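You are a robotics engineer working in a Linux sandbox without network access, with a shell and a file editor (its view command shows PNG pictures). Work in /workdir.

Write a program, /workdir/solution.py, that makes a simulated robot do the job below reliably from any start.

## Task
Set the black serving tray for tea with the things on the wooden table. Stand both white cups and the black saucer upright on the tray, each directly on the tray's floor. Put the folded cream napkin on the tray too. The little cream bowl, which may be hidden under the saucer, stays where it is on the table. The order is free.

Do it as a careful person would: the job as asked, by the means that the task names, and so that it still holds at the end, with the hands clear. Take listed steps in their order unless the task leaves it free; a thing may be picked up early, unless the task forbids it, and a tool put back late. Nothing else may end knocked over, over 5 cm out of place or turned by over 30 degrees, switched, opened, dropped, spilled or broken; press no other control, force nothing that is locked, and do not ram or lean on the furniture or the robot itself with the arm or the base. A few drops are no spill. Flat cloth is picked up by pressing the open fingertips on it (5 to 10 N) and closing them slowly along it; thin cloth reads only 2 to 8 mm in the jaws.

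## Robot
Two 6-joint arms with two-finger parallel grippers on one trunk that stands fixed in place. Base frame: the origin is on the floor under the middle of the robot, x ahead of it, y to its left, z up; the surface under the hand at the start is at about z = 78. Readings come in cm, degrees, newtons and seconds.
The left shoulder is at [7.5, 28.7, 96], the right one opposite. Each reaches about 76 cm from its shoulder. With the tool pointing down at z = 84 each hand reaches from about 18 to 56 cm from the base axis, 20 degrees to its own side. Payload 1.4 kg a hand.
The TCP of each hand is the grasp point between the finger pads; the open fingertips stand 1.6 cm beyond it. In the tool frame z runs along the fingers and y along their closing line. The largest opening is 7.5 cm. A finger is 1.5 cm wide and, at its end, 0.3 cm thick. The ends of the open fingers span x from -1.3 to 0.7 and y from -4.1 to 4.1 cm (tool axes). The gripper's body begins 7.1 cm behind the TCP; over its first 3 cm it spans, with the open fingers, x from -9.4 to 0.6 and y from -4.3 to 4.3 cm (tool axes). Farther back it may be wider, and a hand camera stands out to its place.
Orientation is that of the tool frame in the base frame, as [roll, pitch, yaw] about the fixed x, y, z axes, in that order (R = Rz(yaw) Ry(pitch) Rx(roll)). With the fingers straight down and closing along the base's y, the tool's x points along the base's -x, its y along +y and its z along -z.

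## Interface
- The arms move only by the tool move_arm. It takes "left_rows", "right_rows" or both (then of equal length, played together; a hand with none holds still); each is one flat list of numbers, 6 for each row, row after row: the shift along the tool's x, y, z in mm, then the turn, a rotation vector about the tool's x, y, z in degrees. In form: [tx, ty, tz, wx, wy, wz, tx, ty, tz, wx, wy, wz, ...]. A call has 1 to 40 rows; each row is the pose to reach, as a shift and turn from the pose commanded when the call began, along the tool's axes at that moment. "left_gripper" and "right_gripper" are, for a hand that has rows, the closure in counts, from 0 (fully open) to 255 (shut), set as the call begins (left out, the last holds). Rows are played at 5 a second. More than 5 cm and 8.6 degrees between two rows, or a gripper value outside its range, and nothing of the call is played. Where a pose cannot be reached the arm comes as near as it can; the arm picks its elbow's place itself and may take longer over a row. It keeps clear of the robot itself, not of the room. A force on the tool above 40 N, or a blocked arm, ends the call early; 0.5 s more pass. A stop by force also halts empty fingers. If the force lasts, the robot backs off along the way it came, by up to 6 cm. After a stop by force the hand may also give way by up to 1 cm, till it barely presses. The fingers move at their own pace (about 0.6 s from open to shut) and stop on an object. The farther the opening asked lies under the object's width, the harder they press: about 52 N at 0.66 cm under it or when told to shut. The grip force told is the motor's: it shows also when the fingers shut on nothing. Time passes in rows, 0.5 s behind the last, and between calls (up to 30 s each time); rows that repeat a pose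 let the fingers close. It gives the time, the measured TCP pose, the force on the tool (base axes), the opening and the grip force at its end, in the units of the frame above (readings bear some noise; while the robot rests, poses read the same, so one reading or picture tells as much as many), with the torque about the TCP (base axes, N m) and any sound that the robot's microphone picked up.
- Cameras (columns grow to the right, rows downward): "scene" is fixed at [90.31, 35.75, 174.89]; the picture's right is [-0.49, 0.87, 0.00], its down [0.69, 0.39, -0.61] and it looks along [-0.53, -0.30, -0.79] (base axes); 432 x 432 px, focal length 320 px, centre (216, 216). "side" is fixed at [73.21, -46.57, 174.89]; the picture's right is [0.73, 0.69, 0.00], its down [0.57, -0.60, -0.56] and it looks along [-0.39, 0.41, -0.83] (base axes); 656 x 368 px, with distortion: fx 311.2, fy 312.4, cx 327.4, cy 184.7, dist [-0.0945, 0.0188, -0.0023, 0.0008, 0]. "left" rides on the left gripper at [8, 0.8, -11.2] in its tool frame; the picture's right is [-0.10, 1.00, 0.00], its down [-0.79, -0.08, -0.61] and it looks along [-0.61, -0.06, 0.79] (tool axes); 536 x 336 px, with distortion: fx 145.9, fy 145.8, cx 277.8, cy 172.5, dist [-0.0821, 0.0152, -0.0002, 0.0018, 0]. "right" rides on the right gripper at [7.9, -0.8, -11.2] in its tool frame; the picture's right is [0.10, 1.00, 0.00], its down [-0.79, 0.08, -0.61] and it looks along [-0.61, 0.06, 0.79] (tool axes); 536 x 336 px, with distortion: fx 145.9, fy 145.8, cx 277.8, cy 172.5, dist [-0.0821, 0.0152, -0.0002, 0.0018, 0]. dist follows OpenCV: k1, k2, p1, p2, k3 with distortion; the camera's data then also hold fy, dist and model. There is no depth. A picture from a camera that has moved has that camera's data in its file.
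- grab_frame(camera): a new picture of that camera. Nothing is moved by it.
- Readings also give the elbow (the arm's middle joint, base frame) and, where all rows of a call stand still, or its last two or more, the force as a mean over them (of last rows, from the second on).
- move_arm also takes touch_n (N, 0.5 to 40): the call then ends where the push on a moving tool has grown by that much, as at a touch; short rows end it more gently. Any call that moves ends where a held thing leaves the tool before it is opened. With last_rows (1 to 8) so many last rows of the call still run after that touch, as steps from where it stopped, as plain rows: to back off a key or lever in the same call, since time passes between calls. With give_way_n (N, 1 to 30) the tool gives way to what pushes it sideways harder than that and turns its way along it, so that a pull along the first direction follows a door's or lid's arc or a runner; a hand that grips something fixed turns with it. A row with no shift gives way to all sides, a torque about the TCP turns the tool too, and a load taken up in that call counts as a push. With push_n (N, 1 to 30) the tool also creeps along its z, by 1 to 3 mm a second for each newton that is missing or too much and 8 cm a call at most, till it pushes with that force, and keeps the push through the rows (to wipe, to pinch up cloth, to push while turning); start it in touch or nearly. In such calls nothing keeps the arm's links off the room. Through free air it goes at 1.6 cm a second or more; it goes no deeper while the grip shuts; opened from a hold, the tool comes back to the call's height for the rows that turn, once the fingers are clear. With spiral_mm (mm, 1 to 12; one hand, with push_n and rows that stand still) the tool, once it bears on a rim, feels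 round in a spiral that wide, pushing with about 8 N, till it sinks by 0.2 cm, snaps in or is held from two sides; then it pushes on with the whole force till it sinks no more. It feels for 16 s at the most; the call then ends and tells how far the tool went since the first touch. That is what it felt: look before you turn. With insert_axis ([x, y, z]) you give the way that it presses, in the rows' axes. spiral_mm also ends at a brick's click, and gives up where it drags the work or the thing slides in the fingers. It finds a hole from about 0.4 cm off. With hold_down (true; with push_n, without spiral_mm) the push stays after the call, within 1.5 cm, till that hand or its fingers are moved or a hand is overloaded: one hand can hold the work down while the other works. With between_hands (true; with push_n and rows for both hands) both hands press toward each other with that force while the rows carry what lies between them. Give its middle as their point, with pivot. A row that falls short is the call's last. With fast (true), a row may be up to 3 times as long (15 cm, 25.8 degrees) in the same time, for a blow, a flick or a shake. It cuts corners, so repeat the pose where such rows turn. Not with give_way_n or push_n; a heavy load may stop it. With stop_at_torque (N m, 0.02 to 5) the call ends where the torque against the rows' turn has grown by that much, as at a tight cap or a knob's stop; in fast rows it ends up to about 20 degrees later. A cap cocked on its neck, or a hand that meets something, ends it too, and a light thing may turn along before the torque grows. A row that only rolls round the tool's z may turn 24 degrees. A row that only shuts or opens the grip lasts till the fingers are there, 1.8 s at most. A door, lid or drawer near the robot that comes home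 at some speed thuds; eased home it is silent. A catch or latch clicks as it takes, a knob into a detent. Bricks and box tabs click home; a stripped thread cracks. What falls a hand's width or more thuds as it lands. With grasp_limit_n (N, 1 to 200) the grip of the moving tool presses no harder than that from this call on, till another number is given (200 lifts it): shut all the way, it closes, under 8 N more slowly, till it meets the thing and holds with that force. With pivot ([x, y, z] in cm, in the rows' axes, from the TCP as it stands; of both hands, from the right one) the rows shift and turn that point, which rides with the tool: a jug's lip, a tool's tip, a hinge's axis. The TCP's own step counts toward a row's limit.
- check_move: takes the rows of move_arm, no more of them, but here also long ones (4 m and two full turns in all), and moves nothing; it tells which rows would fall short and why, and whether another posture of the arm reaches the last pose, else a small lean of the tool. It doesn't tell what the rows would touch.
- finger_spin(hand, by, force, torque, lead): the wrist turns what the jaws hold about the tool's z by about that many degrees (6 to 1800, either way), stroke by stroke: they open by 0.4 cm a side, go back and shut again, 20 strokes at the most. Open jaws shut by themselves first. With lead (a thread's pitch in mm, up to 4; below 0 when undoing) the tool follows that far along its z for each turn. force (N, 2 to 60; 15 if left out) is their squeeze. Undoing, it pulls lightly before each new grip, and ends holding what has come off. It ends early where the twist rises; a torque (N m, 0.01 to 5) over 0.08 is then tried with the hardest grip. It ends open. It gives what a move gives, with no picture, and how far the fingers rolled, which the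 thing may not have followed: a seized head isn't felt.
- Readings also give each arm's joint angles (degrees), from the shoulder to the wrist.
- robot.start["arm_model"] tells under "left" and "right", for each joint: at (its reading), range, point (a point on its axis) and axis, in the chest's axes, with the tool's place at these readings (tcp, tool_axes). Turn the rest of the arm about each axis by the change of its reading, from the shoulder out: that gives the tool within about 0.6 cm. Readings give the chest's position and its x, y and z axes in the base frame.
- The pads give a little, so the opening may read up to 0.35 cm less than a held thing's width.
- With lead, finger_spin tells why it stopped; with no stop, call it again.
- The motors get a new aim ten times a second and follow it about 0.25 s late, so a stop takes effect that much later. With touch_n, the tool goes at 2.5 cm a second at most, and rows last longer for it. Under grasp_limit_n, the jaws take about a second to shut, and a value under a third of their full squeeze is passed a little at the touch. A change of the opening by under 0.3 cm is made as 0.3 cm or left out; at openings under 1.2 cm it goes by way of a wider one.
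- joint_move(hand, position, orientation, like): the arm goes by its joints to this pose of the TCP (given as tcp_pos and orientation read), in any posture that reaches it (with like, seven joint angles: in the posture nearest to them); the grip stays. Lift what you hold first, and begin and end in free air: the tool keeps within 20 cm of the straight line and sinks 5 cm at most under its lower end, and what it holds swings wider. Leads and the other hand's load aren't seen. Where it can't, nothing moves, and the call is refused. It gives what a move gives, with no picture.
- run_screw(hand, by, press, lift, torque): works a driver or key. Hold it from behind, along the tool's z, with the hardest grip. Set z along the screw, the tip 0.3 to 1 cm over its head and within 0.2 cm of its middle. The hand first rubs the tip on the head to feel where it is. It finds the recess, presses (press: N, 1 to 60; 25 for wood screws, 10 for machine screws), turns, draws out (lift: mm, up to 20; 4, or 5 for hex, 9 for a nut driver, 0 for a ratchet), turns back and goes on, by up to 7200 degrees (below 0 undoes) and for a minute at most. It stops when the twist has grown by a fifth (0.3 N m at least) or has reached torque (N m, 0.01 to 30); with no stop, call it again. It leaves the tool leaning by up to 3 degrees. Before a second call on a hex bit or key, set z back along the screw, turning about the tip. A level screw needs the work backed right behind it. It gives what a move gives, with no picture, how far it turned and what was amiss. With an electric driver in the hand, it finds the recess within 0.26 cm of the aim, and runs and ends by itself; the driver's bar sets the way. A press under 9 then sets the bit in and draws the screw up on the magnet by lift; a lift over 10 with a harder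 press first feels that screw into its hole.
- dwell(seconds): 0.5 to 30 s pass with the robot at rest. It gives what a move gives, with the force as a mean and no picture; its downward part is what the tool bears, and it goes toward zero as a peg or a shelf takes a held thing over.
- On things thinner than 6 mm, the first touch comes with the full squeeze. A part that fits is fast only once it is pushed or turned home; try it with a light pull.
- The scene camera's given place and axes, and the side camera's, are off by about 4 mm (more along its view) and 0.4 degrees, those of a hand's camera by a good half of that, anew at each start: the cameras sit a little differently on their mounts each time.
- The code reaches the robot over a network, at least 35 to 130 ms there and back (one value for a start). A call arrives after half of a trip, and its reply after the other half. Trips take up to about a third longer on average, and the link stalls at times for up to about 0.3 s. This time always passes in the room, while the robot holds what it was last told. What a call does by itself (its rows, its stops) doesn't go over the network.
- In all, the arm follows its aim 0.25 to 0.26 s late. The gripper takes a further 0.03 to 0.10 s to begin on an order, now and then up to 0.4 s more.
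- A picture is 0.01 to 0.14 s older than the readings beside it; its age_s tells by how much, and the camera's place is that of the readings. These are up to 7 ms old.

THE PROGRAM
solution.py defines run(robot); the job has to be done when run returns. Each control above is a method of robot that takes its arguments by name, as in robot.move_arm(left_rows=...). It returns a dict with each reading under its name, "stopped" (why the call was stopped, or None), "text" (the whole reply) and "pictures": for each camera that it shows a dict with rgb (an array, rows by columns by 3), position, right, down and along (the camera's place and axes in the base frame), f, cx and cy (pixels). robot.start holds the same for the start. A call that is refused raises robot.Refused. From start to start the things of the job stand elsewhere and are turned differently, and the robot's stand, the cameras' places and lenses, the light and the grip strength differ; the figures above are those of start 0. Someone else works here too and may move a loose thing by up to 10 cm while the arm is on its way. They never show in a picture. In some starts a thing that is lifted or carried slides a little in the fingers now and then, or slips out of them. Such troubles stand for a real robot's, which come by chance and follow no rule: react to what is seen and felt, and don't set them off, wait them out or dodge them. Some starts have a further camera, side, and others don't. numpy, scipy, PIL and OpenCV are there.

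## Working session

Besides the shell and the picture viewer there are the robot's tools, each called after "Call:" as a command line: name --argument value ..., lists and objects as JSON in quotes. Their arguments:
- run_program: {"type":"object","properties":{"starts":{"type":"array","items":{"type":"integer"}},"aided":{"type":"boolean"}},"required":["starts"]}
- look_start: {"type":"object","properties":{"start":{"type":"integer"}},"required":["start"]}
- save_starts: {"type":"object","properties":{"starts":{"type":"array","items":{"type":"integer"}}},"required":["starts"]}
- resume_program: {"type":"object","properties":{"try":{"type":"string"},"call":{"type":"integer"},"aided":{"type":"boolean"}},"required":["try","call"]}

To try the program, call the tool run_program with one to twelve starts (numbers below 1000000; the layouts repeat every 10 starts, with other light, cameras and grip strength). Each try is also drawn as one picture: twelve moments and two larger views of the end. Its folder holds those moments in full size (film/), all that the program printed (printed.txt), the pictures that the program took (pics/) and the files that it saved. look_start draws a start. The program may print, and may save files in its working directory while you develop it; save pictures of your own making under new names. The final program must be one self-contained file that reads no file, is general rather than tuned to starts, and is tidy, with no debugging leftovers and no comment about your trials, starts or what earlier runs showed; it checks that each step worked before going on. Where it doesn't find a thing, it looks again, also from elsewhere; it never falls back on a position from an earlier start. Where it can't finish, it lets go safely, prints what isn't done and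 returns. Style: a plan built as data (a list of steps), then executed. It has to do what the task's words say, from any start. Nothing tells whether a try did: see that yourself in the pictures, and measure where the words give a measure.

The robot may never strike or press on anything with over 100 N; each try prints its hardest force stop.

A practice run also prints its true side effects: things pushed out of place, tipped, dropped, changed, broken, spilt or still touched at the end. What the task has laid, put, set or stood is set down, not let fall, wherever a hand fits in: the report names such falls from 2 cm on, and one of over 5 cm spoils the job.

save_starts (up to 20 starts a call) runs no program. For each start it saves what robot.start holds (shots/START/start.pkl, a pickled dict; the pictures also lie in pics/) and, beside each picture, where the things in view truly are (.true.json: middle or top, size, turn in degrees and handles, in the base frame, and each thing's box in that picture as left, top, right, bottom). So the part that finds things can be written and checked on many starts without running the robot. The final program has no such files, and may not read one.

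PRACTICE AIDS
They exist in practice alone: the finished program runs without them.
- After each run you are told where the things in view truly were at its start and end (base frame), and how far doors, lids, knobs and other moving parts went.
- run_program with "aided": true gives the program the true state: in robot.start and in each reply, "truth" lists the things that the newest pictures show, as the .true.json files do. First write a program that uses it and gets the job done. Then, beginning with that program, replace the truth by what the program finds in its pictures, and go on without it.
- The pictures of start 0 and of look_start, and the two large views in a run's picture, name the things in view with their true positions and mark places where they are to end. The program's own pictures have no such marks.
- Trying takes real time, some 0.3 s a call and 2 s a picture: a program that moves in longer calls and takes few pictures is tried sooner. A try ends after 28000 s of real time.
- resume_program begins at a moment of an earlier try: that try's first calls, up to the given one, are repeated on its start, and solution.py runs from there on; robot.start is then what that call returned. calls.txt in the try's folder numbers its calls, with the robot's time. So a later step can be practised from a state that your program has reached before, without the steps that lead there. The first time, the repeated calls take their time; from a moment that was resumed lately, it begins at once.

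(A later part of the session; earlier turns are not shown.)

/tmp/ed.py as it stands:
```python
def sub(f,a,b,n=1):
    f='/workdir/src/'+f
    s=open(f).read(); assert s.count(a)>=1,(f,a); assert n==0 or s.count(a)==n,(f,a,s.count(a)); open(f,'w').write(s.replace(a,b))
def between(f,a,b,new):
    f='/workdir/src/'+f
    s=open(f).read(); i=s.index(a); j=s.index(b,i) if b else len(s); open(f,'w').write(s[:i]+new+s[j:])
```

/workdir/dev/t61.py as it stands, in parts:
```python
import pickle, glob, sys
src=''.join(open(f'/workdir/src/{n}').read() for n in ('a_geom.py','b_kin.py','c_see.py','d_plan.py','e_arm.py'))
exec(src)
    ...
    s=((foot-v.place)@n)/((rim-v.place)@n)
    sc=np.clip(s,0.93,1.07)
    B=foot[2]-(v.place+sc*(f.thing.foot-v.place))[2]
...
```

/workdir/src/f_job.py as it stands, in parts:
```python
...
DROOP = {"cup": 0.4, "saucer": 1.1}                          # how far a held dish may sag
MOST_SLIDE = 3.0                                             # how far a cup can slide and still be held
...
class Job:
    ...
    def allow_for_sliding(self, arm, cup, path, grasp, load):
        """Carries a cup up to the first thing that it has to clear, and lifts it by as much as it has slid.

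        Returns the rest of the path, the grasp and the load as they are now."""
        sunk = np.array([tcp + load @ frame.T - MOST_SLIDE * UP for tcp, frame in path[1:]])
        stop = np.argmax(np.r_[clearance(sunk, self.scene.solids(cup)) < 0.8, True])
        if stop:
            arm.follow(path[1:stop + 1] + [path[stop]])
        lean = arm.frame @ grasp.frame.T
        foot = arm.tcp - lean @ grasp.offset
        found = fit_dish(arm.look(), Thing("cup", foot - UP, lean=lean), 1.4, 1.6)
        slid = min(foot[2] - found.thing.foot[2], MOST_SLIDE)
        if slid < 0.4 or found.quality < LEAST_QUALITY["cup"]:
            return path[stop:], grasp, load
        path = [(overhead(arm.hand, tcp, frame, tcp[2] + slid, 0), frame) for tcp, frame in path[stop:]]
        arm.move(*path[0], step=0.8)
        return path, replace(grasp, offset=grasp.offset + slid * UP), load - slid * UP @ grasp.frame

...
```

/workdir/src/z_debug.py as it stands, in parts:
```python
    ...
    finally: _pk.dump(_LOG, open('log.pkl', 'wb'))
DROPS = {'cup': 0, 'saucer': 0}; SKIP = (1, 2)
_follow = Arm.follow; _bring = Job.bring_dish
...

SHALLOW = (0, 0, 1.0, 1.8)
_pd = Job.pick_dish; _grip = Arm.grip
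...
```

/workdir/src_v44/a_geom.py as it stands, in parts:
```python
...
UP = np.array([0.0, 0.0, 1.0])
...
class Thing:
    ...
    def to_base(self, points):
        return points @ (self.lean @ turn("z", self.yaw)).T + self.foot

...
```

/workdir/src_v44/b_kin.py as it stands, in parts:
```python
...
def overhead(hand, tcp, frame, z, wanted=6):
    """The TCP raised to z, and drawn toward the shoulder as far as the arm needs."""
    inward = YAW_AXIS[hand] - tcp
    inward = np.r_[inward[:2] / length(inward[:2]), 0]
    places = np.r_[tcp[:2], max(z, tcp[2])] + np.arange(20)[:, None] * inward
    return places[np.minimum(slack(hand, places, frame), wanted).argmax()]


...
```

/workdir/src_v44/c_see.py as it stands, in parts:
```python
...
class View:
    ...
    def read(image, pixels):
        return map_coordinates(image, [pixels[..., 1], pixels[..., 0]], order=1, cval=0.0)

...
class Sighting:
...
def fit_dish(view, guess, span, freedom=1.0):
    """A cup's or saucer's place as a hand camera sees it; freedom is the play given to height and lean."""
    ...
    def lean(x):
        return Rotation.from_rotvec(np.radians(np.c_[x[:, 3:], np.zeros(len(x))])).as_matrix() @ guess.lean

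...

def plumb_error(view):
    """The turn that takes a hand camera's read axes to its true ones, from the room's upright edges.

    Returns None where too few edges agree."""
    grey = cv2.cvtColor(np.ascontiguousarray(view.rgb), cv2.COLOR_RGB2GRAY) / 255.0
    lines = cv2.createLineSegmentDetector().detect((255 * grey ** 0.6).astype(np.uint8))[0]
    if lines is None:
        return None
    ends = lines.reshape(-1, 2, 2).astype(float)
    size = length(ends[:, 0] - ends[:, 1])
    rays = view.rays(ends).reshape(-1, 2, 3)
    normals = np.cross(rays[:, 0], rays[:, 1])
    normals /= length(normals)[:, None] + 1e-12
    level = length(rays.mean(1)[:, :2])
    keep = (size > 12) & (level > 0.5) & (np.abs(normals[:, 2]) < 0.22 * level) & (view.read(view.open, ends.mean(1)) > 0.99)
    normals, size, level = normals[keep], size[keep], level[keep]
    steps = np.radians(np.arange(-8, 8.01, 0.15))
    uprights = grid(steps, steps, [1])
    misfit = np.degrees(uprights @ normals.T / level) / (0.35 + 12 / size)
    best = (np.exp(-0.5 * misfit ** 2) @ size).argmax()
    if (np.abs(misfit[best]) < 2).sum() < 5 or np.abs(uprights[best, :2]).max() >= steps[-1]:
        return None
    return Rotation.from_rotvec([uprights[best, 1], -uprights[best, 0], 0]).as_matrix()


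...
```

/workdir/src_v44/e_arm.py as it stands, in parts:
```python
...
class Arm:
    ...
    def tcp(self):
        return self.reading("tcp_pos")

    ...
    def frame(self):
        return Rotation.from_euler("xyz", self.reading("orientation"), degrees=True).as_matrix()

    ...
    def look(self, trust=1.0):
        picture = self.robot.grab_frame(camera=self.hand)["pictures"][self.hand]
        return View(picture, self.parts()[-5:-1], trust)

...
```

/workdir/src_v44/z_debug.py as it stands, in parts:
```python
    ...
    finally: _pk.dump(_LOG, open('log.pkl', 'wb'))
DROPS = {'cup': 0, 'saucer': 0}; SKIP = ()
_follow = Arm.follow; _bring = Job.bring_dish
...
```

View /workdir/pics/m1.png

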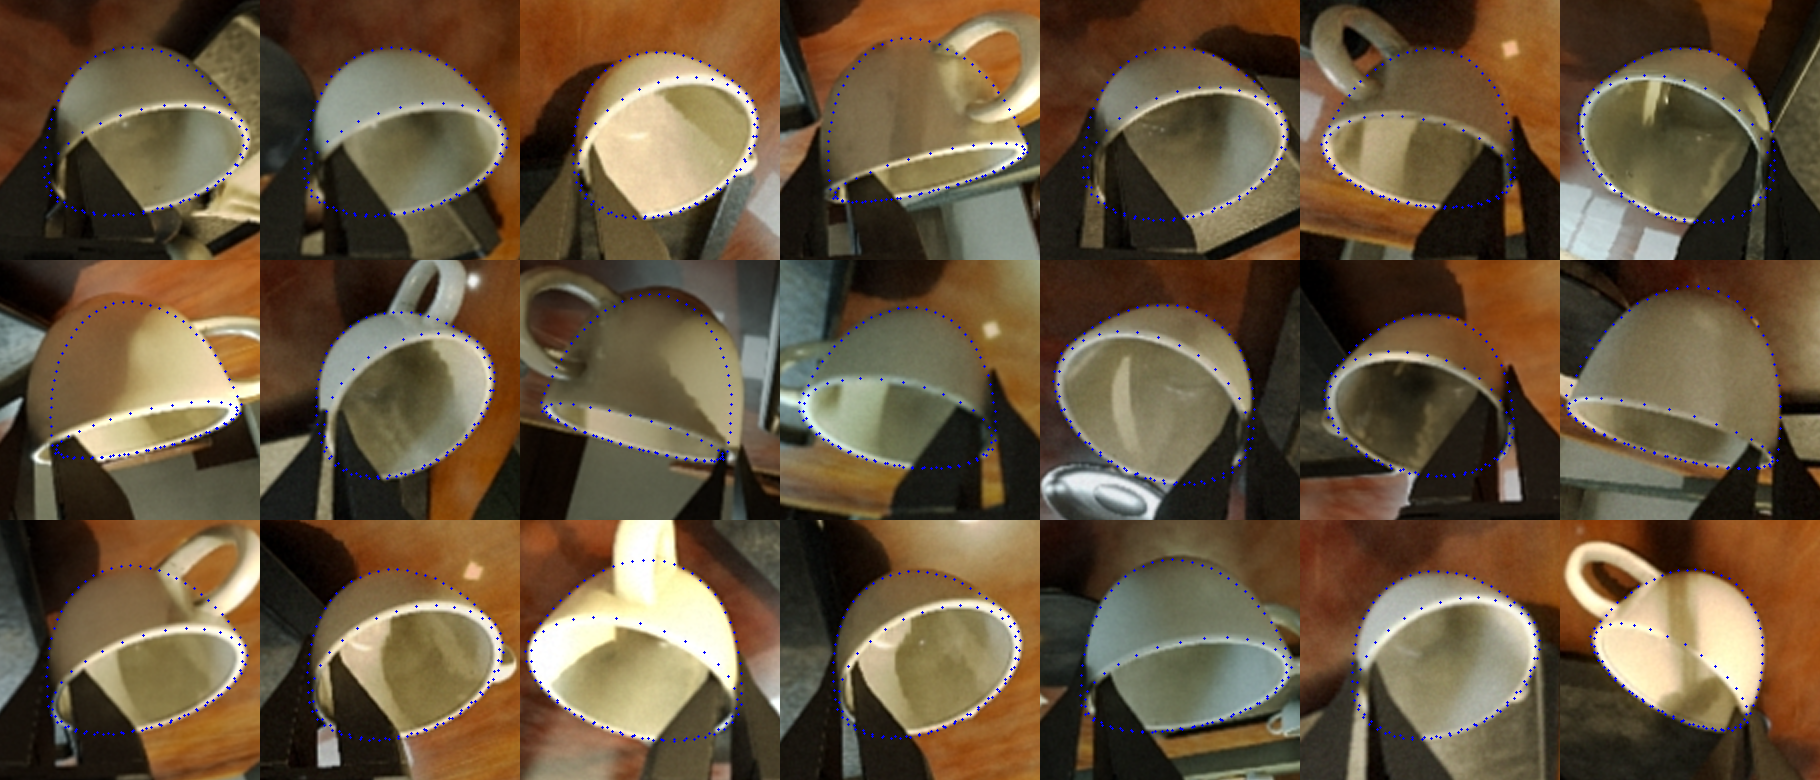

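```bash
cd /workdir; sed -i 's/np.clip(s,0.93,1.07)/np.clip(s,0.96,1.05)/' dev/t61.py; export OMP_NUM_THREADS=1 OPENBLAS_NUM_THREADS=1; python3 dev/t61.py | cut -c1-70 | awk '{print $1,$2,$6,$13}' | tr '\n' ';'; python3 dev/t61.py | tail -1
python3 - <<'E'
exec(open('/tmp/ed.py').read())
between('f_job.py',"        lean = arm.frame @ grasp.frame.T\n        foot = arm.tcp - lean @ grasp.offset","        path = [(overhead(arm.hand, tcp, frame, tcp[2] + slid",'''        lean = arm.frame @ grasp.frame.T
        slid = min(held_sag(arm.look(), Thing("cup", arm.tcp - lean @ grasp.offset, lean=lean)), MOST_SLIDE)
        if slid < 0.7:
            return path[stop:], grasp, load
''')
sub('c_see.py','''def plumb_error(view):''','''def held_sag(view, cup):
    """How far below its place a hand's camera sees the cup that this hand holds."""
    found = fit_dish(view, replace(cup, foot=cup.foot - UP), 1.4, 1.6).thing
    across = cup.lean[:, 0]          # its axis stays level with the fingers this way, which tells its size
    size = np.clip((cup.foot - view.place) @ across / ((found.to_base(5 * UP) - view.place) @ across), 0.96, 1.05)
    return (cup.foot - view.place - size * (found.foot - view.place))[2]


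def plumb_error(view):''')
E
grep -n "def allow_for_sliding" -A18 src/f_job.py
```

```text
412 large 0.3 -1.0;262 large 0.5 -1.6;262 small 1.9 -0.3;263 small 0.3 -0.2;263 large 0.1 -0.8;264 small 0.9 -0.7;264 large 1.4 -0.9;265 small 0.1 0.6;265 large 3.0 -0.7;266 large 1.7 -0.4;266 small 0.1 -0.6;267 large 1.1 -0.6;267 small 0.1 0.2;268 large 1.1 -0.8;268 small 0.1 -0.0;269 small 0.1 0.2;269 large 0.3 -0.1;270 small 1.2 -0.7;270 large 0.8 -0.1;271 large 2.0 -0.3;271 small 3.7 0.5;[-0.3 -0.4]  ;[-0.3 -0.4] [0.75, 0.52]
278:    def allow_for_sliding(self, arm, cup, path, grasp, load):
279-        """Carries a cup up to the first thing that it has to clear, and lifts it by as much as it has slid.
280-
281-        Returns the rest of the path, the grasp and the load as they are now."""
282-        sunk = np.array([tcp + load @ frame.T - MOST_SLIDE * UP for tcp, frame in path[1:]])
283-        stop = np.argmax(np.r_[clearance(sunk, self.scene.solids(cup)) < 0.8, True])
284-        if stop:
285-            arm.follow(path[1:stop + 1] + [path[stop]])
286-        lean = arm.frame @ grasp.frame.T
287-        slid = min(held_sag(arm.look(), Thing("cup", arm.tcp - lean @ grasp.offset, lean=lean)), MOST_SLIDE)
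288-        if slid < 0.7:
289-            return path[stop:], grasp, load
290-        path = [(overhead(arm.hand, tcp, frame, tcp[2] + slid, 0), frame) for tcp, frame in path[stop:]]
291-        arm.move(*path[0], step=0.8)
292-        return path, replace(grasp, offset=grasp.offset + slid * UP), load - slid * UP @ grasp.frame
293-
294-    @staticmethod
295-    def check_hold(arm, kind):
296-        least, most = WALL[kind]
```

```bash
cd /workdir; python3 - <<'E'
exec(open('/tmp/ed.py').read())
sub('z_debug.py',"SKIP = (1, 2)","SKIP = ()")
sub('z_debug.py',"SHALLOW = (0, 0, 1.0, 1.8)","SHALLOW = (0, 1.4, 1.8)")
E
dev/mk.sh
```

```text
1872 ../solution.py
```

Call:
run_program --starts '[272,273,275,277,279]' --aided true

```text
start 272: the program ran to its end; ended at 252 s after 106 calls; force stops 0; side effects: none; picture: runs/054_start272/film.png
truly, at the start (base frame, cm): saucer middle [48.0, -40.0, 82.1], turned -90.0 degrees; tray top [47.1, -0.5, 78.3], turned 14.0 degrees; small cup middle [48.3, 26.9, 81.1], turned 13.0 degrees; large cup middle [32.7, -42.9, 81.4], turned 74.0 degrees; napkin middle [67.9, -33.9, 78.2], its own corners [[66.5, -22.8, 78.1], [67.8, -23.4, 78.4], [66.4, -23.3, 78.2], [68.6, -22.9, 78.2]], 27% lying open; serving tray middle [47.1, -0.5, 79.2], turned 14.0 degrees; tasting bowl middle [48.0, -40.0, 79.5], turned -90.0 degrees
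truly, at the end (base frame, cm): saucer middle [55.6, -3.8, 79.4], turned -51.0 degrees; tray top [47.1, -0.5, 78.3], turned 14.0 degrees; small cup middle [56.0, 8.7, 81.4], turned -45.0 degrees; large cup middle [39.9, -7.5, 81.7], turned 70.0 degrees; napkin middle [37.9, 4.8, 78.7], its own corners [[30.5, -3.2, 78.4], [30.0, -2.0, 78.8], [30.9, -3.1, 78.5], [29.3, -1.6, 78.8]], 26% lying open; teaspoon middle [16.5, 61.5, 86.7], turned -4.0 degrees; teaspoon middle [17.0, 66.2, 86.7], turned 3.0 degrees; tasting bowl middle [48.0, -40.0, 79.5], turned -89.0 degrees; sugar bowl lid middle [49.5, 63.5, 93.6], turned -90.0 degrees; sugar bowl middle [49.5, 63.5, 89.2], turned -90.0 degrees
106 The tray is set.

start 273: the program ran to its end; ended at 297 s after 122 calls; force stops 0; side effects: none; picture: runs/054_start273/film.png
truly, at the start (base frame, cm): saucer middle [53.0, -40.0, 82.1], turned -90.0 degrees; tray top [50.5, -3.7, 78.3], turned 1.0 degrees; small cup middle [43.0, 26.1, 81.1], turned -143.0 degrees; large cup middle [28.3, -32.3, 81.4], turned 7.0 degrees; napkin middle [72.9, -33.9, 78.2], its own corners [[71.5, -22.8, 78.1], [72.8, -23.4, 78.4], [71.4, -23.3, 78.2], [73.6, -22.9, 78.2]], 27% lying open; serving tray middle [50.5, -3.7, 79.2], turned 1.0 degrees; tasting bowl middle [53.0, -40.0, 79.5], turned -90.0 degrees
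truly, at the end (base frame, cm): saucer middle [58.7, -9.4, 79.4], turned -65.0 degrees; tray top [50.5, -3.7, 78.3], turned 1.0 degrees; small cup middle [57.5, 4.8, 81.4], turned 131.0 degrees; large cup middle [42.8, -10.6, 81.7], turned 28.0 degrees; napkin middle [43.7, 1.5, 78.9], its own corners [[35.1, -4.8, 78.4], [34.9, -3.1, 78.5], [35.8, -4.6, 78.5], [34.4, -3.0, 78.4]], 23% lying open; teaspoon middle [21.5, 61.5, 86.7], turned -4.0 degrees; teaspoon middle [22.0, 66.2, 86.7], turned 3.0 degrees; tasting bowl middle [53.0, -40.0, 79.5], turned -89.0 degrees; sugar bowl lid middle [54.5, 63.5, 93.6], turned -90.0 degrees; sugar bowl middle [54.5, 63.5, 89.2], turned -90.0 degrees
74 Trying to stand the first cup on the tray: the hand does not see the cup where it was.
122 The tray is set.

start 275: the program ran to its end; ended at 276 s after 121 calls; force stops 0; side effects: none; picture: runs/054_start275/film.png
truly, at the start (base frame, cm): saucer middle [53.0, -40.0, 82.1], turned -90.0 degrees; tray top [52.8, -5.1, 78.3], turned -174.0 degrees; small cup middle [52.3, 26.6, 81.1], turned 104.0 degrees; large cup middle [33.0, -31.4, 81.4], turned -108.0 degrees; napkin middle [72.9, -33.9, 78.2], its own corners [[71.5, -22.8, 78.1], [72.8, -23.4, 78.4], [71.4, -23.3, 78.2], [73.6, -22.9, 78.2]], 27% lying open; serving tray middle [52.8, -5.1, 79.2], turned -174.0 degrees; tasting bowl middle [53.0, -40.0, 79.5], turned -90.0 degrees
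truly, at the end (base frame, cm): saucer middle [61.1, -9.3, 79.4], turned -42.0 degrees; tray top [52.8, -5.1, 78.3], turned -174.0 degrees; small cup middle [63.9, 4.7, 81.4], turned 32.0 degrees; large cup middle [44.2, -12.7, 81.7], turned -103.0 degrees; napkin middle [43.9, 2.0, 78.8], its own corners [[37.3, -4.6, 78.4], [35.1, -3.4, 78.9], [35.6, -4.4, 78.7], [34.7, -3.0, 79.1]], 25% lying open; teaspoon middle [21.5, 61.5, 86.7], turned -4.0 degrees; teaspoon middle [22.0, 66.2, 86.7], turned 3.0 degrees; tasting bowl middle [53.0, -40.0, 79.5], turned -90.0 degrees; sugar bowl lid middle [54.5, 63.5, 93.6], turned -90.0 degrees; sugar bowl middle [54.5, 63.5, 89.2], turned -90.0 degrees
121 The tray is set.

start 277: the program ran to its end; ended at 276 s after 111 calls; force stops 0; side effects: none; picture: runs/054_start277/film.png
truly, at the start (base frame, cm): saucer middle [53.0, -40.0, 82.1], turned -90.0 degrees; tray top [41.9, -5.4, 78.3], turned -95.0 degrees; small cup middle [43.8, 27.2, 81.1], turned -82.0 degrees; large cup middle [34.2, -36.4, 81.4], turned -27.0 degrees; napkin middle [72.9, -33.9, 78.2], its own corners [[71.5, -22.8, 78.1], [72.8, -23.4, 78.4], [71.4, -23.3, 78.2], [73.6, -22.9, 78.2]], 27% lying open; serving tray middle [41.9, -5.4, 79.2], turned -95.0 degrees; tasting bowl middle [53.0, -40.0, 79.5], turned -90.0 degrees
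truly, at the end (base frame, cm): saucer middle [47.2, -0.1, 79.4], turned -77.0 degrees; tray top [41.9, -5.4, 78.3], turned -95.0 degrees; small cup middle [33.8, 7.1, 81.4], turned -153.0 degrees; large cup middle [35.1, -5.1, 81.7], turned -36.0 degrees; napkin middle [39.0, -15.8, 78.7], its own corners [[29.2, -20.6, 78.4], [29.4, -19.1, 78.7], [29.7, -20.1, 78.5], [28.9, -18.8, 78.5]], 24% lying open; teaspoon middle [21.5, 61.5, 86.7], turned -4.0 degrees; teaspoon middle [22.0, 66.2, 86.7], turned 3.0 degrees; tasting bowl middle [53.0, -40.0, 79.5], turned -90.0 degrees; sugar bowl lid middle [54.5, 63.5, 93.6], turned -90.0 degrees; sugar bowl middle [54.5, 63.5, 89.2], turned -90.0 degrees; tea box middle [22.0, 79.0, 125.9], turned -1.0 degrees
111 The tray is set.

start 279: the program ran to its end; ended at 347 s after 141 calls; force stops 0; side effects: none; picture: runs/054_start279/film.png
truly, at the start (base frame, cm): saucer middle [53.0, -35.0, 82.1], turned -90.0 degrees; tray top [44.6, 0.8, 78.3], turned -82.0 degrees; small cup middle [39.5, 41.7, 81.1], turned 90.0 degrees; large cup middle [27.2, -41.5, 81.4], turned 138.0 degrees; napkin middle [72.9, -28.9, 78.2], its own corners [[71.5, -17.8, 78.1], [72.8, -18.4, 78.4], [71.4, -18.3, 78.2], [73.6, -17.9, 78.2]], 27% lying open; serving tray middle [44.6, 0.8, 79.2], turned -82.0 degrees; tasting bowl middle [53.0, -35.0, 79.5], turned -90.0 degrees
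truly, at the end (base frame, cm): saucer middle [49.7, -2.5, 79.4], turned -79.0 degrees; tray top [44.6, 0.8, 78.3], turned -82.0 degrees; small cup middle [49.1, 12.8, 81.4], turned 61.0 degrees; large cup middle [36.6, -10.0, 81.7], turned 151.0 degrees; napkin middle [36.1, 4.3, 78.7], its own corners [[29.4, 12.7, 78.4], [31.2, 13.3, 78.7], [30.3, 12.9, 78.5], [31.4, 13.7, 78.5]], 25% lying open; teaspoon middle [21.5, 66.5, 86.7], turned -4.0 degrees; teaspoon middle [22.0, 71.2, 86.7], turned 3.0 degrees; tasting bowl middle [53.0, -35.0, 79.5], turned -90.0 degrees; sugar bowl lid middle [54.5, 68.5, 93.6], turned -90.0 degrees; sugar bowl middle [54.5, 68.5, 89.2], turned -90.0 degrees
89 Trying to stand the first cup on the tray: the right arm stopped: stopped in row 12 (right hand): the held thing left the tool; the commanded pose is now the measured one.
141 The tray is set.
```

```bash
cd /workdir; for d in runs/054_*; do echo $d; grep -E 'SHALLOW|SLID ' $d/dbg.txt | cut -c1-100; done; sed -n '/^8[0-9] /p' runs/054_start279/dbg.txt | cut -c1-200
```

```text
runs/054_start272
    SHALLOW 0
    SHALLOW 1.4
    SLID 0.9 nominal 4.8 true hang 6.3 foot 81.6 depth -4.8 left 8 of 12
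    SHALLOW 1.8
    SLID 1.2 nominal 5.9 true hang 8.0 foot 81.8 depth -4.3 left 8 of 22
runs/054_start273
    SHALLOW 0
    SHALLOW 0.0
    SLID 0.0 nominal 5.6 true hang 5.8 foot 82.5 depth -4.2 left 8 of 17
    SHALLOW 0.0
    SLID 0.0 nominal 5.0 true hang 5.3 foot 82.5 depth -4.1 left 11 of 20
runs/054_start275
    SHALLOW 0
    SHALLOW 1.8
    SLID 1.0 nominal 4.7 true hang 6.6 foot 81.5 depth -3.7 left 7 of 15
    SHALLOW 1.4
    SLID 0.8 nominal 5.8 true hang 7.3 foot 82.1 depth -3.7 left 10 of 14
runs/054_start277
    SHALLOW 0
    SHALLOW 1.8
    SLID 1.6 nominal 5.9 true hang 7.8 foot 82.5 depth -4.1 left 15 of 19
    SHALLOW 0.0
    SLID 0.0 nominal 4.4 true hang 4.9 foot 82.3 depth -5.0 left 13 of 18
runs/054_start279
    SHALLOW 0
    SHALLOW 1.8
    SHALLOW 1.4
    SLID 0.0 nominal 5.7 true hang 7.0 foot 81.5 depth -3.6 left 9 of 12
    SHALLOW 1.4
    SLID 1.9 nominal 5.3 true hang 7.0 foot 82.8 depth -5.6 left 9 of 17
80 r swing<travel t217 [ 31.4 -45.2  91.9] el105 Fz -1.3 w 4.36 
82 r move<pick_dish t218 [ 31.4 -44.7  89.7] el105 Fz 1.3 w 4.36 
84 r move<pick_dish t221 [ 30.6 -44.6  83.5] el115 Fz 1.5 w 4.36 
85 r move<pick_dish t223 [ 30.9 -44.8  85.3] el113 Fz -1.8 w 4.36 
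86 r grip<pick_dish t226 [ 30.8 -44.7  85.7] el112 Fz 0.8 w 0.48  [large cup [ 27.4 -42.6  78.  148.    3. ]]
87 r move<bring_dish t228 [ 31.  -44.7  87. ] el110 Fz -3.7 w 0.48  [large cup [ 27.8 -42.9  79.1 148.    4. ]]
88 r move<bring_dish t229 [ 30.8 -44.6  87.8] el109 Fz -5.1 w 0.48  [large cup [ 27.6 -42.8  80.  148.    3. ]]
89 r allow_for_sliding<bring_dish t232 [ 41.  -29.7  88.9] el87 Fz 0.2 w 0.0  [large cup [ 38.7 -30.1  78.  165.    3. ]] stopped in row 12 (right hand): the held thing left the tool; the commanded po
```

```bash
cd /workdir; python3 - <<'E'
exec(open('/tmp/ed.py').read())
sub('f_job.py','''        slid = min(held_sag(arm.look(), Thing("cup", arm.tcp - lean @ grasp.offset, lean=lean)), MOST_SLIDE)
        if slid < 0.7:''','''        sag = held_sag(arm.look(), Thing("cup", arm.tcp - lean @ grasp.offset, lean=lean))
        slid = min(sag + DROOP["cup"], MOST_SLIDE)
        if slid < 1.05:''')
sub('z_debug.py',"SHALLOW = (0, 1.4, 1.8)","SHALLOW = (0,)")
E
dev/mk.sh clean; cp -r src src_v45; cp solution.py dev/solution_v45.py; grep -nE 'print|truth|open\(|pickle|start ?[0-9]' solution.py
```

```text
1744 ../solution.py
1737:            print(f"Trying to {step.words if step else 'look at the table'}: {trouble}.")
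1742:        print(f"Not done: {step.words}.")
1744:        print("The tray is set.")
```

Call:
run_program --starts '[500,501,502,503,504,505,506,507,508,509]'

```text
start 500: the program ran to its end; ended at 326 s after 127 calls; force stops 0; side effects: none; picture: runs/055_start500/film.png
truly, at the start (base frame, cm): saucer middle [53.0, -30.0, 82.1], turned -90.0 degrees; tray top [44.5, 11.0, 78.3], turned -11.0 degrees; small cup middle [42.1, 47.3, 81.1], turned 54.0 degrees; large cup middle [32.7, -29.5, 81.4], turned 135.0 degrees; napkin middle [72.9, -23.9, 78.2], its own corners [[71.5, -12.8, 78.1], [72.8, -13.4, 78.4], [71.4, -13.3, 78.2], [73.6, -12.9, 78.2]], 27% lying open; serving tray middle [44.5, 11.0, 79.2], turned -11.0 degrees; tasting bowl middle [53.0, -30.0, 79.5], turned -90.0 degrees
truly, at the end (base frame, cm): saucer middle [53.7, 14.9, 79.4], turned -31.0 degrees; tray top [44.5, 11.0, 78.3], turned -11.0 degrees; small cup middle [37.5, 20.0, 81.4], turned 51.0 degrees; large cup middle [52.9, 2.3, 81.7], turned 143.0 degrees; napkin middle [37.8, 5.6, 78.7], its own corners [[28.3, 0.6, 78.4], [28.1, 2.1, 78.7], [28.5, 1.0, 78.6], [27.5, 2.7, 78.5]], 26% lying open; teaspoon middle [21.5, 71.5, 86.7], turned -4.0 degrees; teaspoon middle [22.0, 76.2, 86.7], turned 3.0 degrees; tasting bowl middle [53.0, -30.0, 79.5], turned -90.0 degrees
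The tray is set.

start 501: the program ran to its end; ended at 343 s after 136 calls; force stops 0; side effects: none; picture: runs/055_start501/film.png
truly, at the start (base frame, cm): saucer middle [48.0, -40.0, 82.1], turned -90.0 degrees; tray top [37.9, -3.9, 78.3], turned -88.0 degrees; small cup middle [44.5, 30.2, 81.1], turned 136.0 degrees; large cup middle [28.0, -46.1, 81.4], turned 123.0 degrees; napkin middle [67.9, -33.9, 78.2], its own corners [[66.5, -22.8, 78.1], [67.8, -23.4, 78.4], [66.4, -23.3, 78.2], [68.6, -22.9, 78.2]], 27% lying open; serving tray middle [37.9, -3.9, 79.2], turned -88.0 degrees; tasting bowl middle [48.0, -40.0, 79.5], turned -90.0 degrees
truly, at the end (base frame, cm): saucer middle [31.1, -0.8, 79.4], turned -60.0 degrees; tray top [37.9, -3.8, 78.3], turned -88.0 degrees; small cup middle [43.2, 8.1, 81.4], turned 118.0 degrees; large cup middle [31.1, -14.6, 81.7], turned 123.0 degrees; napkin middle [44.0, -10.0, 78.8], its own corners [[37.1, -1.6, 78.4], [39.8, -0.9, 78.8], [38.2, -1.6, 78.6], [39.0, -0.8, 78.5]], 24% lying open; teaspoon middle [16.5, 61.5, 86.7], turned -4.0 degrees; teaspoon middle [17.0, 66.2, 86.7], turned 3.0 degrees; tasting bowl middle [48.0, -40.0, 79.5], turned -90.0 degrees; sugar bowl middle [49.5, 63.5, 89.2], turned -90.0 degrees
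Trying to stand the saucer on the tray: the right arm stopped: stopped in row 12 (right hand): the held thing left the tool; the commanded pose is now the measured one.
The tray is set.

start 502: the program ran to its end; ended at 332 s after 129 calls; force stops 0; side effects: none; picture: runs/055_start502/film.png
truly, at the start (base frame, cm): saucer middle [48.0, -40.0, 82.1], turned -90.0 degrees; tray top [47.1, -0.5, 78.3], turned 14.0 degrees; small cup middle [48.3, 26.9, 81.1], turned 13.0 degrees; large cup middle [32.7, -42.9, 81.4], turned 74.0 degrees; napkin middle [67.9, -33.9, 78.2], its own corners [[66.5, -22.8, 78.1], [67.8, -23.4, 78.4], [66.4, -23.3, 78.2], [68.6, -22.9, 78.2]], 27% lying open; serving tray middle [47.1, -0.5, 79.2], turned 14.0 degrees; tasting bowl middle [48.0, -40.0, 79.5], turned -90.0 degrees
truly, at the end (base frame, cm): saucer middle [56.0, -3.4, 79.4], turned -27.0 degrees; tray top [47.1, -0.5, 78.3], turned 14.0 degrees; small cup middle [55.9, 11.4, 81.4], turned 45.0 degrees; large cup middle [41.8, -7.4, 81.7], turned 71.0 degrees; napkin middle [41.3, 5.4, 78.8], its own corners [[34.8, -3.0, 78.4], [34.3, -1.8, 78.6], [34.9, -2.5, 78.5], [33.4, -1.4, 78.5]], 24% lying open; teaspoon middle [16.5, 61.5, 86.7], turned -4.0 degrees; teaspoon middle [17.0, 66.2, 86.7], turned 3.0 degrees; tasting bowl middle [48.0, -40.0, 79.5], turned -90.0 degrees; sugar bowl lid middle [49.5, 63.5, 93.6], turned -90.0 degrees; sugar bowl middle [49.5, 63.5, 89.2], turned -90.0 degrees; tea box middle [17.0, 79.0, 125.9], turned -1.0 degrees
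Trying to stand the saucer on the tray: the right arm stopped: stopped in row 2 (right hand): the held thing left the tool; the commanded pose is now the measured one.
Trying to stand the first cup on the tray: the hand does not see the cup where it was.
The tray is set.

start 503: the program ran to its end; ended at 283 s after 114 calls; force stops 0; side effects: none; picture: runs/055_start503/film.png
truly, at the start (base frame, cm): saucer middle [53.0, -40.0, 82.1], turned -90.0 degrees; tray top [50.5, -3.7, 78.3], turned 1.0 degrees; small cup middle [43.0, 26.1, 81.1], turned -143.0 degrees; large cup middle [28.3, -32.3, 81.4], turned 7.0 degrees; napkin middle [72.9, -33.9, 78.2], its own corners [[71.5, -22.8, 78.1], [72.8, -23.4, 78.4], [71.4, -23.3, 78.2], [73.6, -22.9, 78.2]], 27% lying open; serving tray middle [50.5, -3.7, 79.2], turned 1.0 degrees; tasting bowl middle [53.0, -40.0, 79.5], turned -90.0 degrees
truly, at the end (base frame, cm): saucer middle [59.2, -8.9, 79.4], turned -65.0 degrees; tray top [50.5, -3.7, 78.3], turned 1.0 degrees; small cup middle [57.8, 4.7, 81.4], turned 137.0 degrees; large cup middle [42.8, -10.6, 81.7], turned 53.0 degrees; napkin middle [43.4, 1.5, 78.8], its own corners [[35.3, -5.7, 78.4], [34.8, -3.5, 78.6], [35.6, -5.0, 78.5], [34.3, -3.8, 78.5]], 24% lying open; teaspoon middle [21.5, 61.5, 86.7], turned -4.0 degrees; teaspoon middle [22.0, 66.2, 86.7], turned 3.0 degrees; tasting bowl middle [53.0, -40.0, 79.5], turned -89.0 degrees; sugar bowl lid middle [54.5, 63.5, 93.6], turned -90.0 degrees; sugar bowl middle [54.5, 63.5, 89.2], turned -90.0 degrees
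The tray is set.

start 504: the program ran to its end; ended at 317 s after 125 calls; force stops 0; side effects: none; picture: runs/055_start504/film.png
truly, at the start (base frame, cm): saucer middle [53.0, -35.0, 82.1], turned -90.0 degrees; tray top [40.4, 6.2, 78.3], turned 175.0 degrees; small cup middle [58.3, 33.3, 81.1], turned -147.0 degrees; large cup middle [32.7, -26.4, 81.4], turned -37.0 degrees; napkin middle [72.9, -28.9, 78.2], its own corners [[71.5, -17.8, 78.1], [72.8, -18.4, 78.4], [71.4, -18.3, 78.2], [73.6, -17.9, 78.2]], 27% lying open; serving tray middle [40.4, 6.2, 79.2], turned 175.0 degrees; tasting bowl middle [53.0, -35.0, 79.5], turned -90.0 degrees
truly, at the end (base frame, cm): saucer middle [47.8, 0.8, 79.4], turned -78.0 degrees; tray top [40.4, 6.2, 78.3], turned 175.0 degrees; small cup middle [52.2, 12.2, 81.4], turned -99.0 degrees; large cup middle [30.6, -0.5, 81.7], turned -41.0 degrees; napkin middle [34.8, 13.3, 78.9], its own corners [[26.6, 6.4, 78.4], [26.7, 6.9, 78.7], [27.2, 6.3, 78.5], [25.6, 8.1, 78.5]], 24% lying open; teaspoon middle [21.5, 66.5, 86.7], turned -4.0 degrees; teaspoon middle [22.0, 71.2, 86.7], turned 3.0 degrees; tasting bowl middle [53.0, -35.0, 79.5], turned -90.0 degrees; sugar bowl lid middle [54.5, 68.5, 93.6], turned -90.0 degrees; sugar bowl middle [54.5, 68.5, 89.2], turned -90.0 degrees
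The tray is set.

start 505: the program ran to its end; ended at 282 s after 115 calls; force stops 0; side effects: none; picture: runs/055_start505/film.png
truly, at the start (base frame, cm): saucer middle [53.0, -40.0, 82.1], turned -90.0 degrees; tray top [52.8, -5.1, 78.3], turned -174.0 degrees; small cup middle [52.3, 26.6, 81.1], turned 104.0 degrees; large cup middle [33.0, -31.4, 81.4], turned -108.0 degrees; napkin middle [72.9, -33.9, 78.2], its own corners [[71.5, -22.8, 78.1], [72.8, -23.4, 78.4], [71.4, -23.3, 78.2], [73.6, -22.9, 78.2]], 27% lying open; serving tray middle [52.8, -5.1, 79.2], turned -174.0 degrees; tasting bowl middle [53.0, -40.0, 79.5], turned -90.0 degrees
truly, at the end (base frame, cm): saucer middle [60.5, -8.9, 79.4], turned -41.0 degrees; tray top [52.8, -5.1, 78.3], turned -174.0 degrees; small cup middle [64.5, 5.1, 81.4], turned 44.0 degrees; large cup middle [52.0, 2.5, 81.7], turned 164.0 degrees; napkin middle [42.4, -4.3, 78.7], its own corners [[34.7, 3.5, 78.5], [36.6, 4.1, 78.7], [35.3, 3.2, 78.5], [36.4, 4.5, 78.6]], 25% lying open; teaspoon middle [21.5, 61.5, 86.7], turned -4.0 degrees; teaspoon middle [22.0, 66.2, 86.7], turned 3.0 degrees; tasting bowl middle [53.0, -40.0, 79.5], turned -89.0 degrees; sugar bowl lid middle [54.5, 63.5, 93.6], turned -90.0 degrees; sugar bowl middle [54.5, 63.5, 89.2], turned -90.0 degrees
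The tray is set.

start 506: the program ran to its end; ended at 302 s after 124 calls; force stops 0; side effects: none; picture: runs/055_start506/film.png
truly, at the start (base frame, cm): saucer middle [53.0, -35.0, 82.1], turned -90.0 degrees; tray top [56.3, 3.6, 78.3], turned 176.0 degrees; small cup middle [38.8, 31.5, 81.1], turned -83.0 degrees; large cup middle [32.9, -28.6, 81.4], turned 158.0 degrees; napkin middle [72.9, -28.9, 78.2], its own corners [[71.5, -17.8, 78.1], [72.8, -18.4, 78.4], [71.4, -18.3, 78.2], [73.6, -17.9, 78.2]], 27% lying open; serving tray middle [56.3, 3.6, 79.2], turned 176.0 degrees; tasting bowl middle [53.0, -35.0, 79.5], turned -90.0 degrees
truly, at the end (base frame, cm): saucer middle [65.8, 7.0, 79.4], turned -99.0 degrees; tray top [56.3, 3.6, 78.3], turned 176.0 degrees; small cup middle [48.7, 9.5, 81.4], turned -71.0 degrees; large cup middle [64.2, -5.0, 81.7], turned 129.0 degrees; napkin middle [50.1, -3.1, 78.7], its own corners [[40.1, -7.9, 78.4], [40.8, -7.5, 78.7], [41.0, -8.3, 78.5], [39.7, -6.1, 78.5]], 26% lying open; teaspoon middle [21.5, 66.5, 86.7], turned -4.0 degrees; teaspoon middle [22.0, 71.2, 86.7], turned 3.0 degrees; tasting bowl middle [53.0, -35.0, 79.5], turned -90.0 degrees; sugar bowl lid middle [54.5, 68.5, 93.6], turned -90.0 degrees; sugar bowl middle [54.5, 68.5, 89.2], turned -90.0 degrees
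The tray is set.

start 507: the program ran to its end; ended at 284 s after 115 calls; force stops 0; side effects: none; picture: runs/055_start507/film.png
truly, at the start (base frame, cm): saucer middle [53.0, -40.0, 82.1], turned -90.0 degrees; tray top [41.9, -5.4, 78.3], turned -95.0 degrees; small cup middle [43.8, 27.2, 81.1], turned -82.0 degrees; large cup middle [34.2, -36.4, 81.4], turned -27.0 degrees; napkin middle [72.9, -33.9, 78.2], its own corners [[71.5, -22.8, 78.1], [72.8, -23.4, 78.4], [71.4, -23.3, 78.2], [73.6, -22.9, 78.2]], 27% lying open; serving tray middle [41.9, -5.4, 79.2], turned -95.0 degrees; tasting bowl middle [53.0, -40.0, 79.5], turned -90.0 degrees
truly, at the end (base frame, cm): saucer middle [47.5, 0.2, 79.4], turned -77.0 degrees; tray top [41.9, -5.4, 78.3], turned -95.0 degrees; small cup middle [34.7, 5.8, 81.4], turned -147.0 degrees; large cup middle [36.1, -4.8, 81.7], turned -31.0 degrees; napkin middle [39.5, -15.3, 78.8], its own corners [[30.0, -20.4, 78.4], [30.0, -18.6, 78.7], [30.3, -19.6, 78.6], [29.6, -18.6, 78.5]], 24% lying open; teaspoon middle [21.5, 61.5, 86.7], turned -4.0 degrees; teaspoon middle [22.0, 66.2, 86.7], turned 3.0 degrees; tasting bowl middle [53.0, -40.0, 79.5], turned -90.0 degrees; sugar bowl lid middle [54.5, 63.5, 93.6], turned -90.0 degrees; sugar bowl middle [54.5, 63.5, 89.2], turned -90.0 degrees; tea box middle [22.0, 79.0, 125.9], turned -1.0 degrees
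The tray is set.

start 508: the program ran to its end; ended at 263 s after 110 calls; force stops 0; side effects: none; picture: runs/055_start508/film.png
truly, at the start (base frame, cm): saucer middle [53.0, -40.0, 82.1], turned -90.0 degrees; tray top [58.2, -3.8, 78.3], turned -9.0 degrees; small cup middle [43.3, 36.6, 81.1], turned -170.0 degrees; large cup middle [36.5, -38.0, 81.4], turned 60.0 degrees; napkin middle [72.9, -33.9, 78.2], its own corners [[71.5, -22.8, 78.1], [72.8, -23.4, 78.4], [71.4, -23.3, 78.2], [73.6, -22.9, 78.2]], 27% lying open; serving tray middle [58.2, -3.8, 79.2], turned -9.0 degrees; tasting bowl middle [53.0, -40.0, 79.5], turned -90.0 degrees
truly, at the end (base frame, cm): saucer middle [67.3, 0.1, 79.4], turned -117.0 degrees; tray top [58.2, -3.8, 78.3], turned -9.0 degrees; small cup middle [49.6, 3.2, 81.4], turned -161.0 degrees; large cup middle [67.1, -12.6, 81.7], turned 55.0 degrees; napkin middle [49.9, -10.0, 78.6], its own corners [[40.0, -15.0, 78.7], [39.8, -13.3, 78.8], [40.5, -14.7, 78.7], [39.6, -13.1, 78.5]], 26% lying open; teaspoon middle [21.5, 61.5, 86.7], turned -4.0 degrees; teaspoon middle [22.0, 66.2, 86.7], turned 3.0 degrees; tasting bowl middle [53.0, -40.0, 79.5], turned -91.0 degrees; sugar bowl lid middle [54.5, 63.5, 93.6], turned -90.0 degrees; sugar bowl middle [54.5, 63.5, 89.2], turned -90.0 degrees; tea box middle [22.0, 79.0, 125.9], turned -1.0 degrees
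The tray is set.

start 509: the program ran to its end; ended at 289 s after 122 calls; force stops 0; side effects: none; picture: runs/055_start509/film.png
truly, at the start (base frame, cm): saucer middle [53.0, -35.0, 82.1], turned -90.0 degrees; tray top [44.6, 0.8, 78.3], turned -82.0 degrees; small cup middle [39.5, 41.7, 81.1], turned 90.0 degrees; large cup middle [27.2, -41.5, 81.4], turned 138.0 degrees; napkin middle [72.9, -28.9, 78.2], its own corners [[71.5, -17.8, 78.1], [72.8, -18.4, 78.4], [71.4, -18.3, 78.2], [73.6, -17.9, 78.2]], 27% lying open; serving tray middle [44.6, 0.8, 79.2], turned -82.0 degrees; tasting bowl middle [53.0, -35.0, 79.5], turned -90.0 degrees
truly, at the end (base frame, cm): saucer middle [48.8, 8.2, 79.4], turned -65.0 degrees; tray top [44.6, 0.8, 78.3], turned -82.0 degrees; small cup middle [39.0, 11.2, 81.4], turned 29.0 degrees; large cup middle [35.3, 2.3, 81.7], turned 140.0 degrees; napkin middle [44.6, -8.0, 78.6], its own corners [[35.6, -14.6, 78.4], [36.1, -14.1, 78.6], [36.7, -14.9, 78.4], [35.0, -12.9, 78.5]], 26% lying open; teaspoon middle [21.5, 66.5, 86.7], turned -4.0 degrees; teaspoon middle [22.0, 71.2, 86.7], turned 3.0 degrees; tasting bowl middle [53.0, -35.0, 79.5], turned -90.0 degrees; sugar bowl lid middle [54.5, 68.5, 93.6], turned -90.0 degrees; sugar bowl middle [54.5, 68.5, 89.2], turned -90.0 degrees
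Trying to stand the saucer on the tray: the hand does not see the saucer where it was.
The tray is set.
```

```bash
cd /workdir; cat dev/ends2.py; python3 dev/ends2.py '055_*'
```

```text
import sys,glob,cv2,numpy as np
from PIL import Image
ims=[]
for r in sorted(sum([glob.glob('/workdir/runs/'+p) for p in sys.argv[1:]],[])):
    im=np.array(Image.open(sorted(glob.glob(r+'/film/*.png'))[-1]).convert('RGB'))
    h,w=im.shape[:2]
    c=im[int(h*.3):int(h*.88),int(w*.33):int(w*.91)]
    c=cv2.resize(c,(400,400),interpolation=cv2.INTER_CUBIC); c=(255*(c/255.)**.75).astype(np.uint8)
    cv2.putText(c,r.split('/')[-1],(5,20),0,.6,(255,255,0),2); ims.append(c)
n=4
while len(ims)%n: ims.append(np.zeros_like(ims[0]))
Image.fromarray(np.vstack([np.hstack(ims[i:i+n]) for i in range(0,len(ims),n)])).save('/workdir/pics/m1.png')
```

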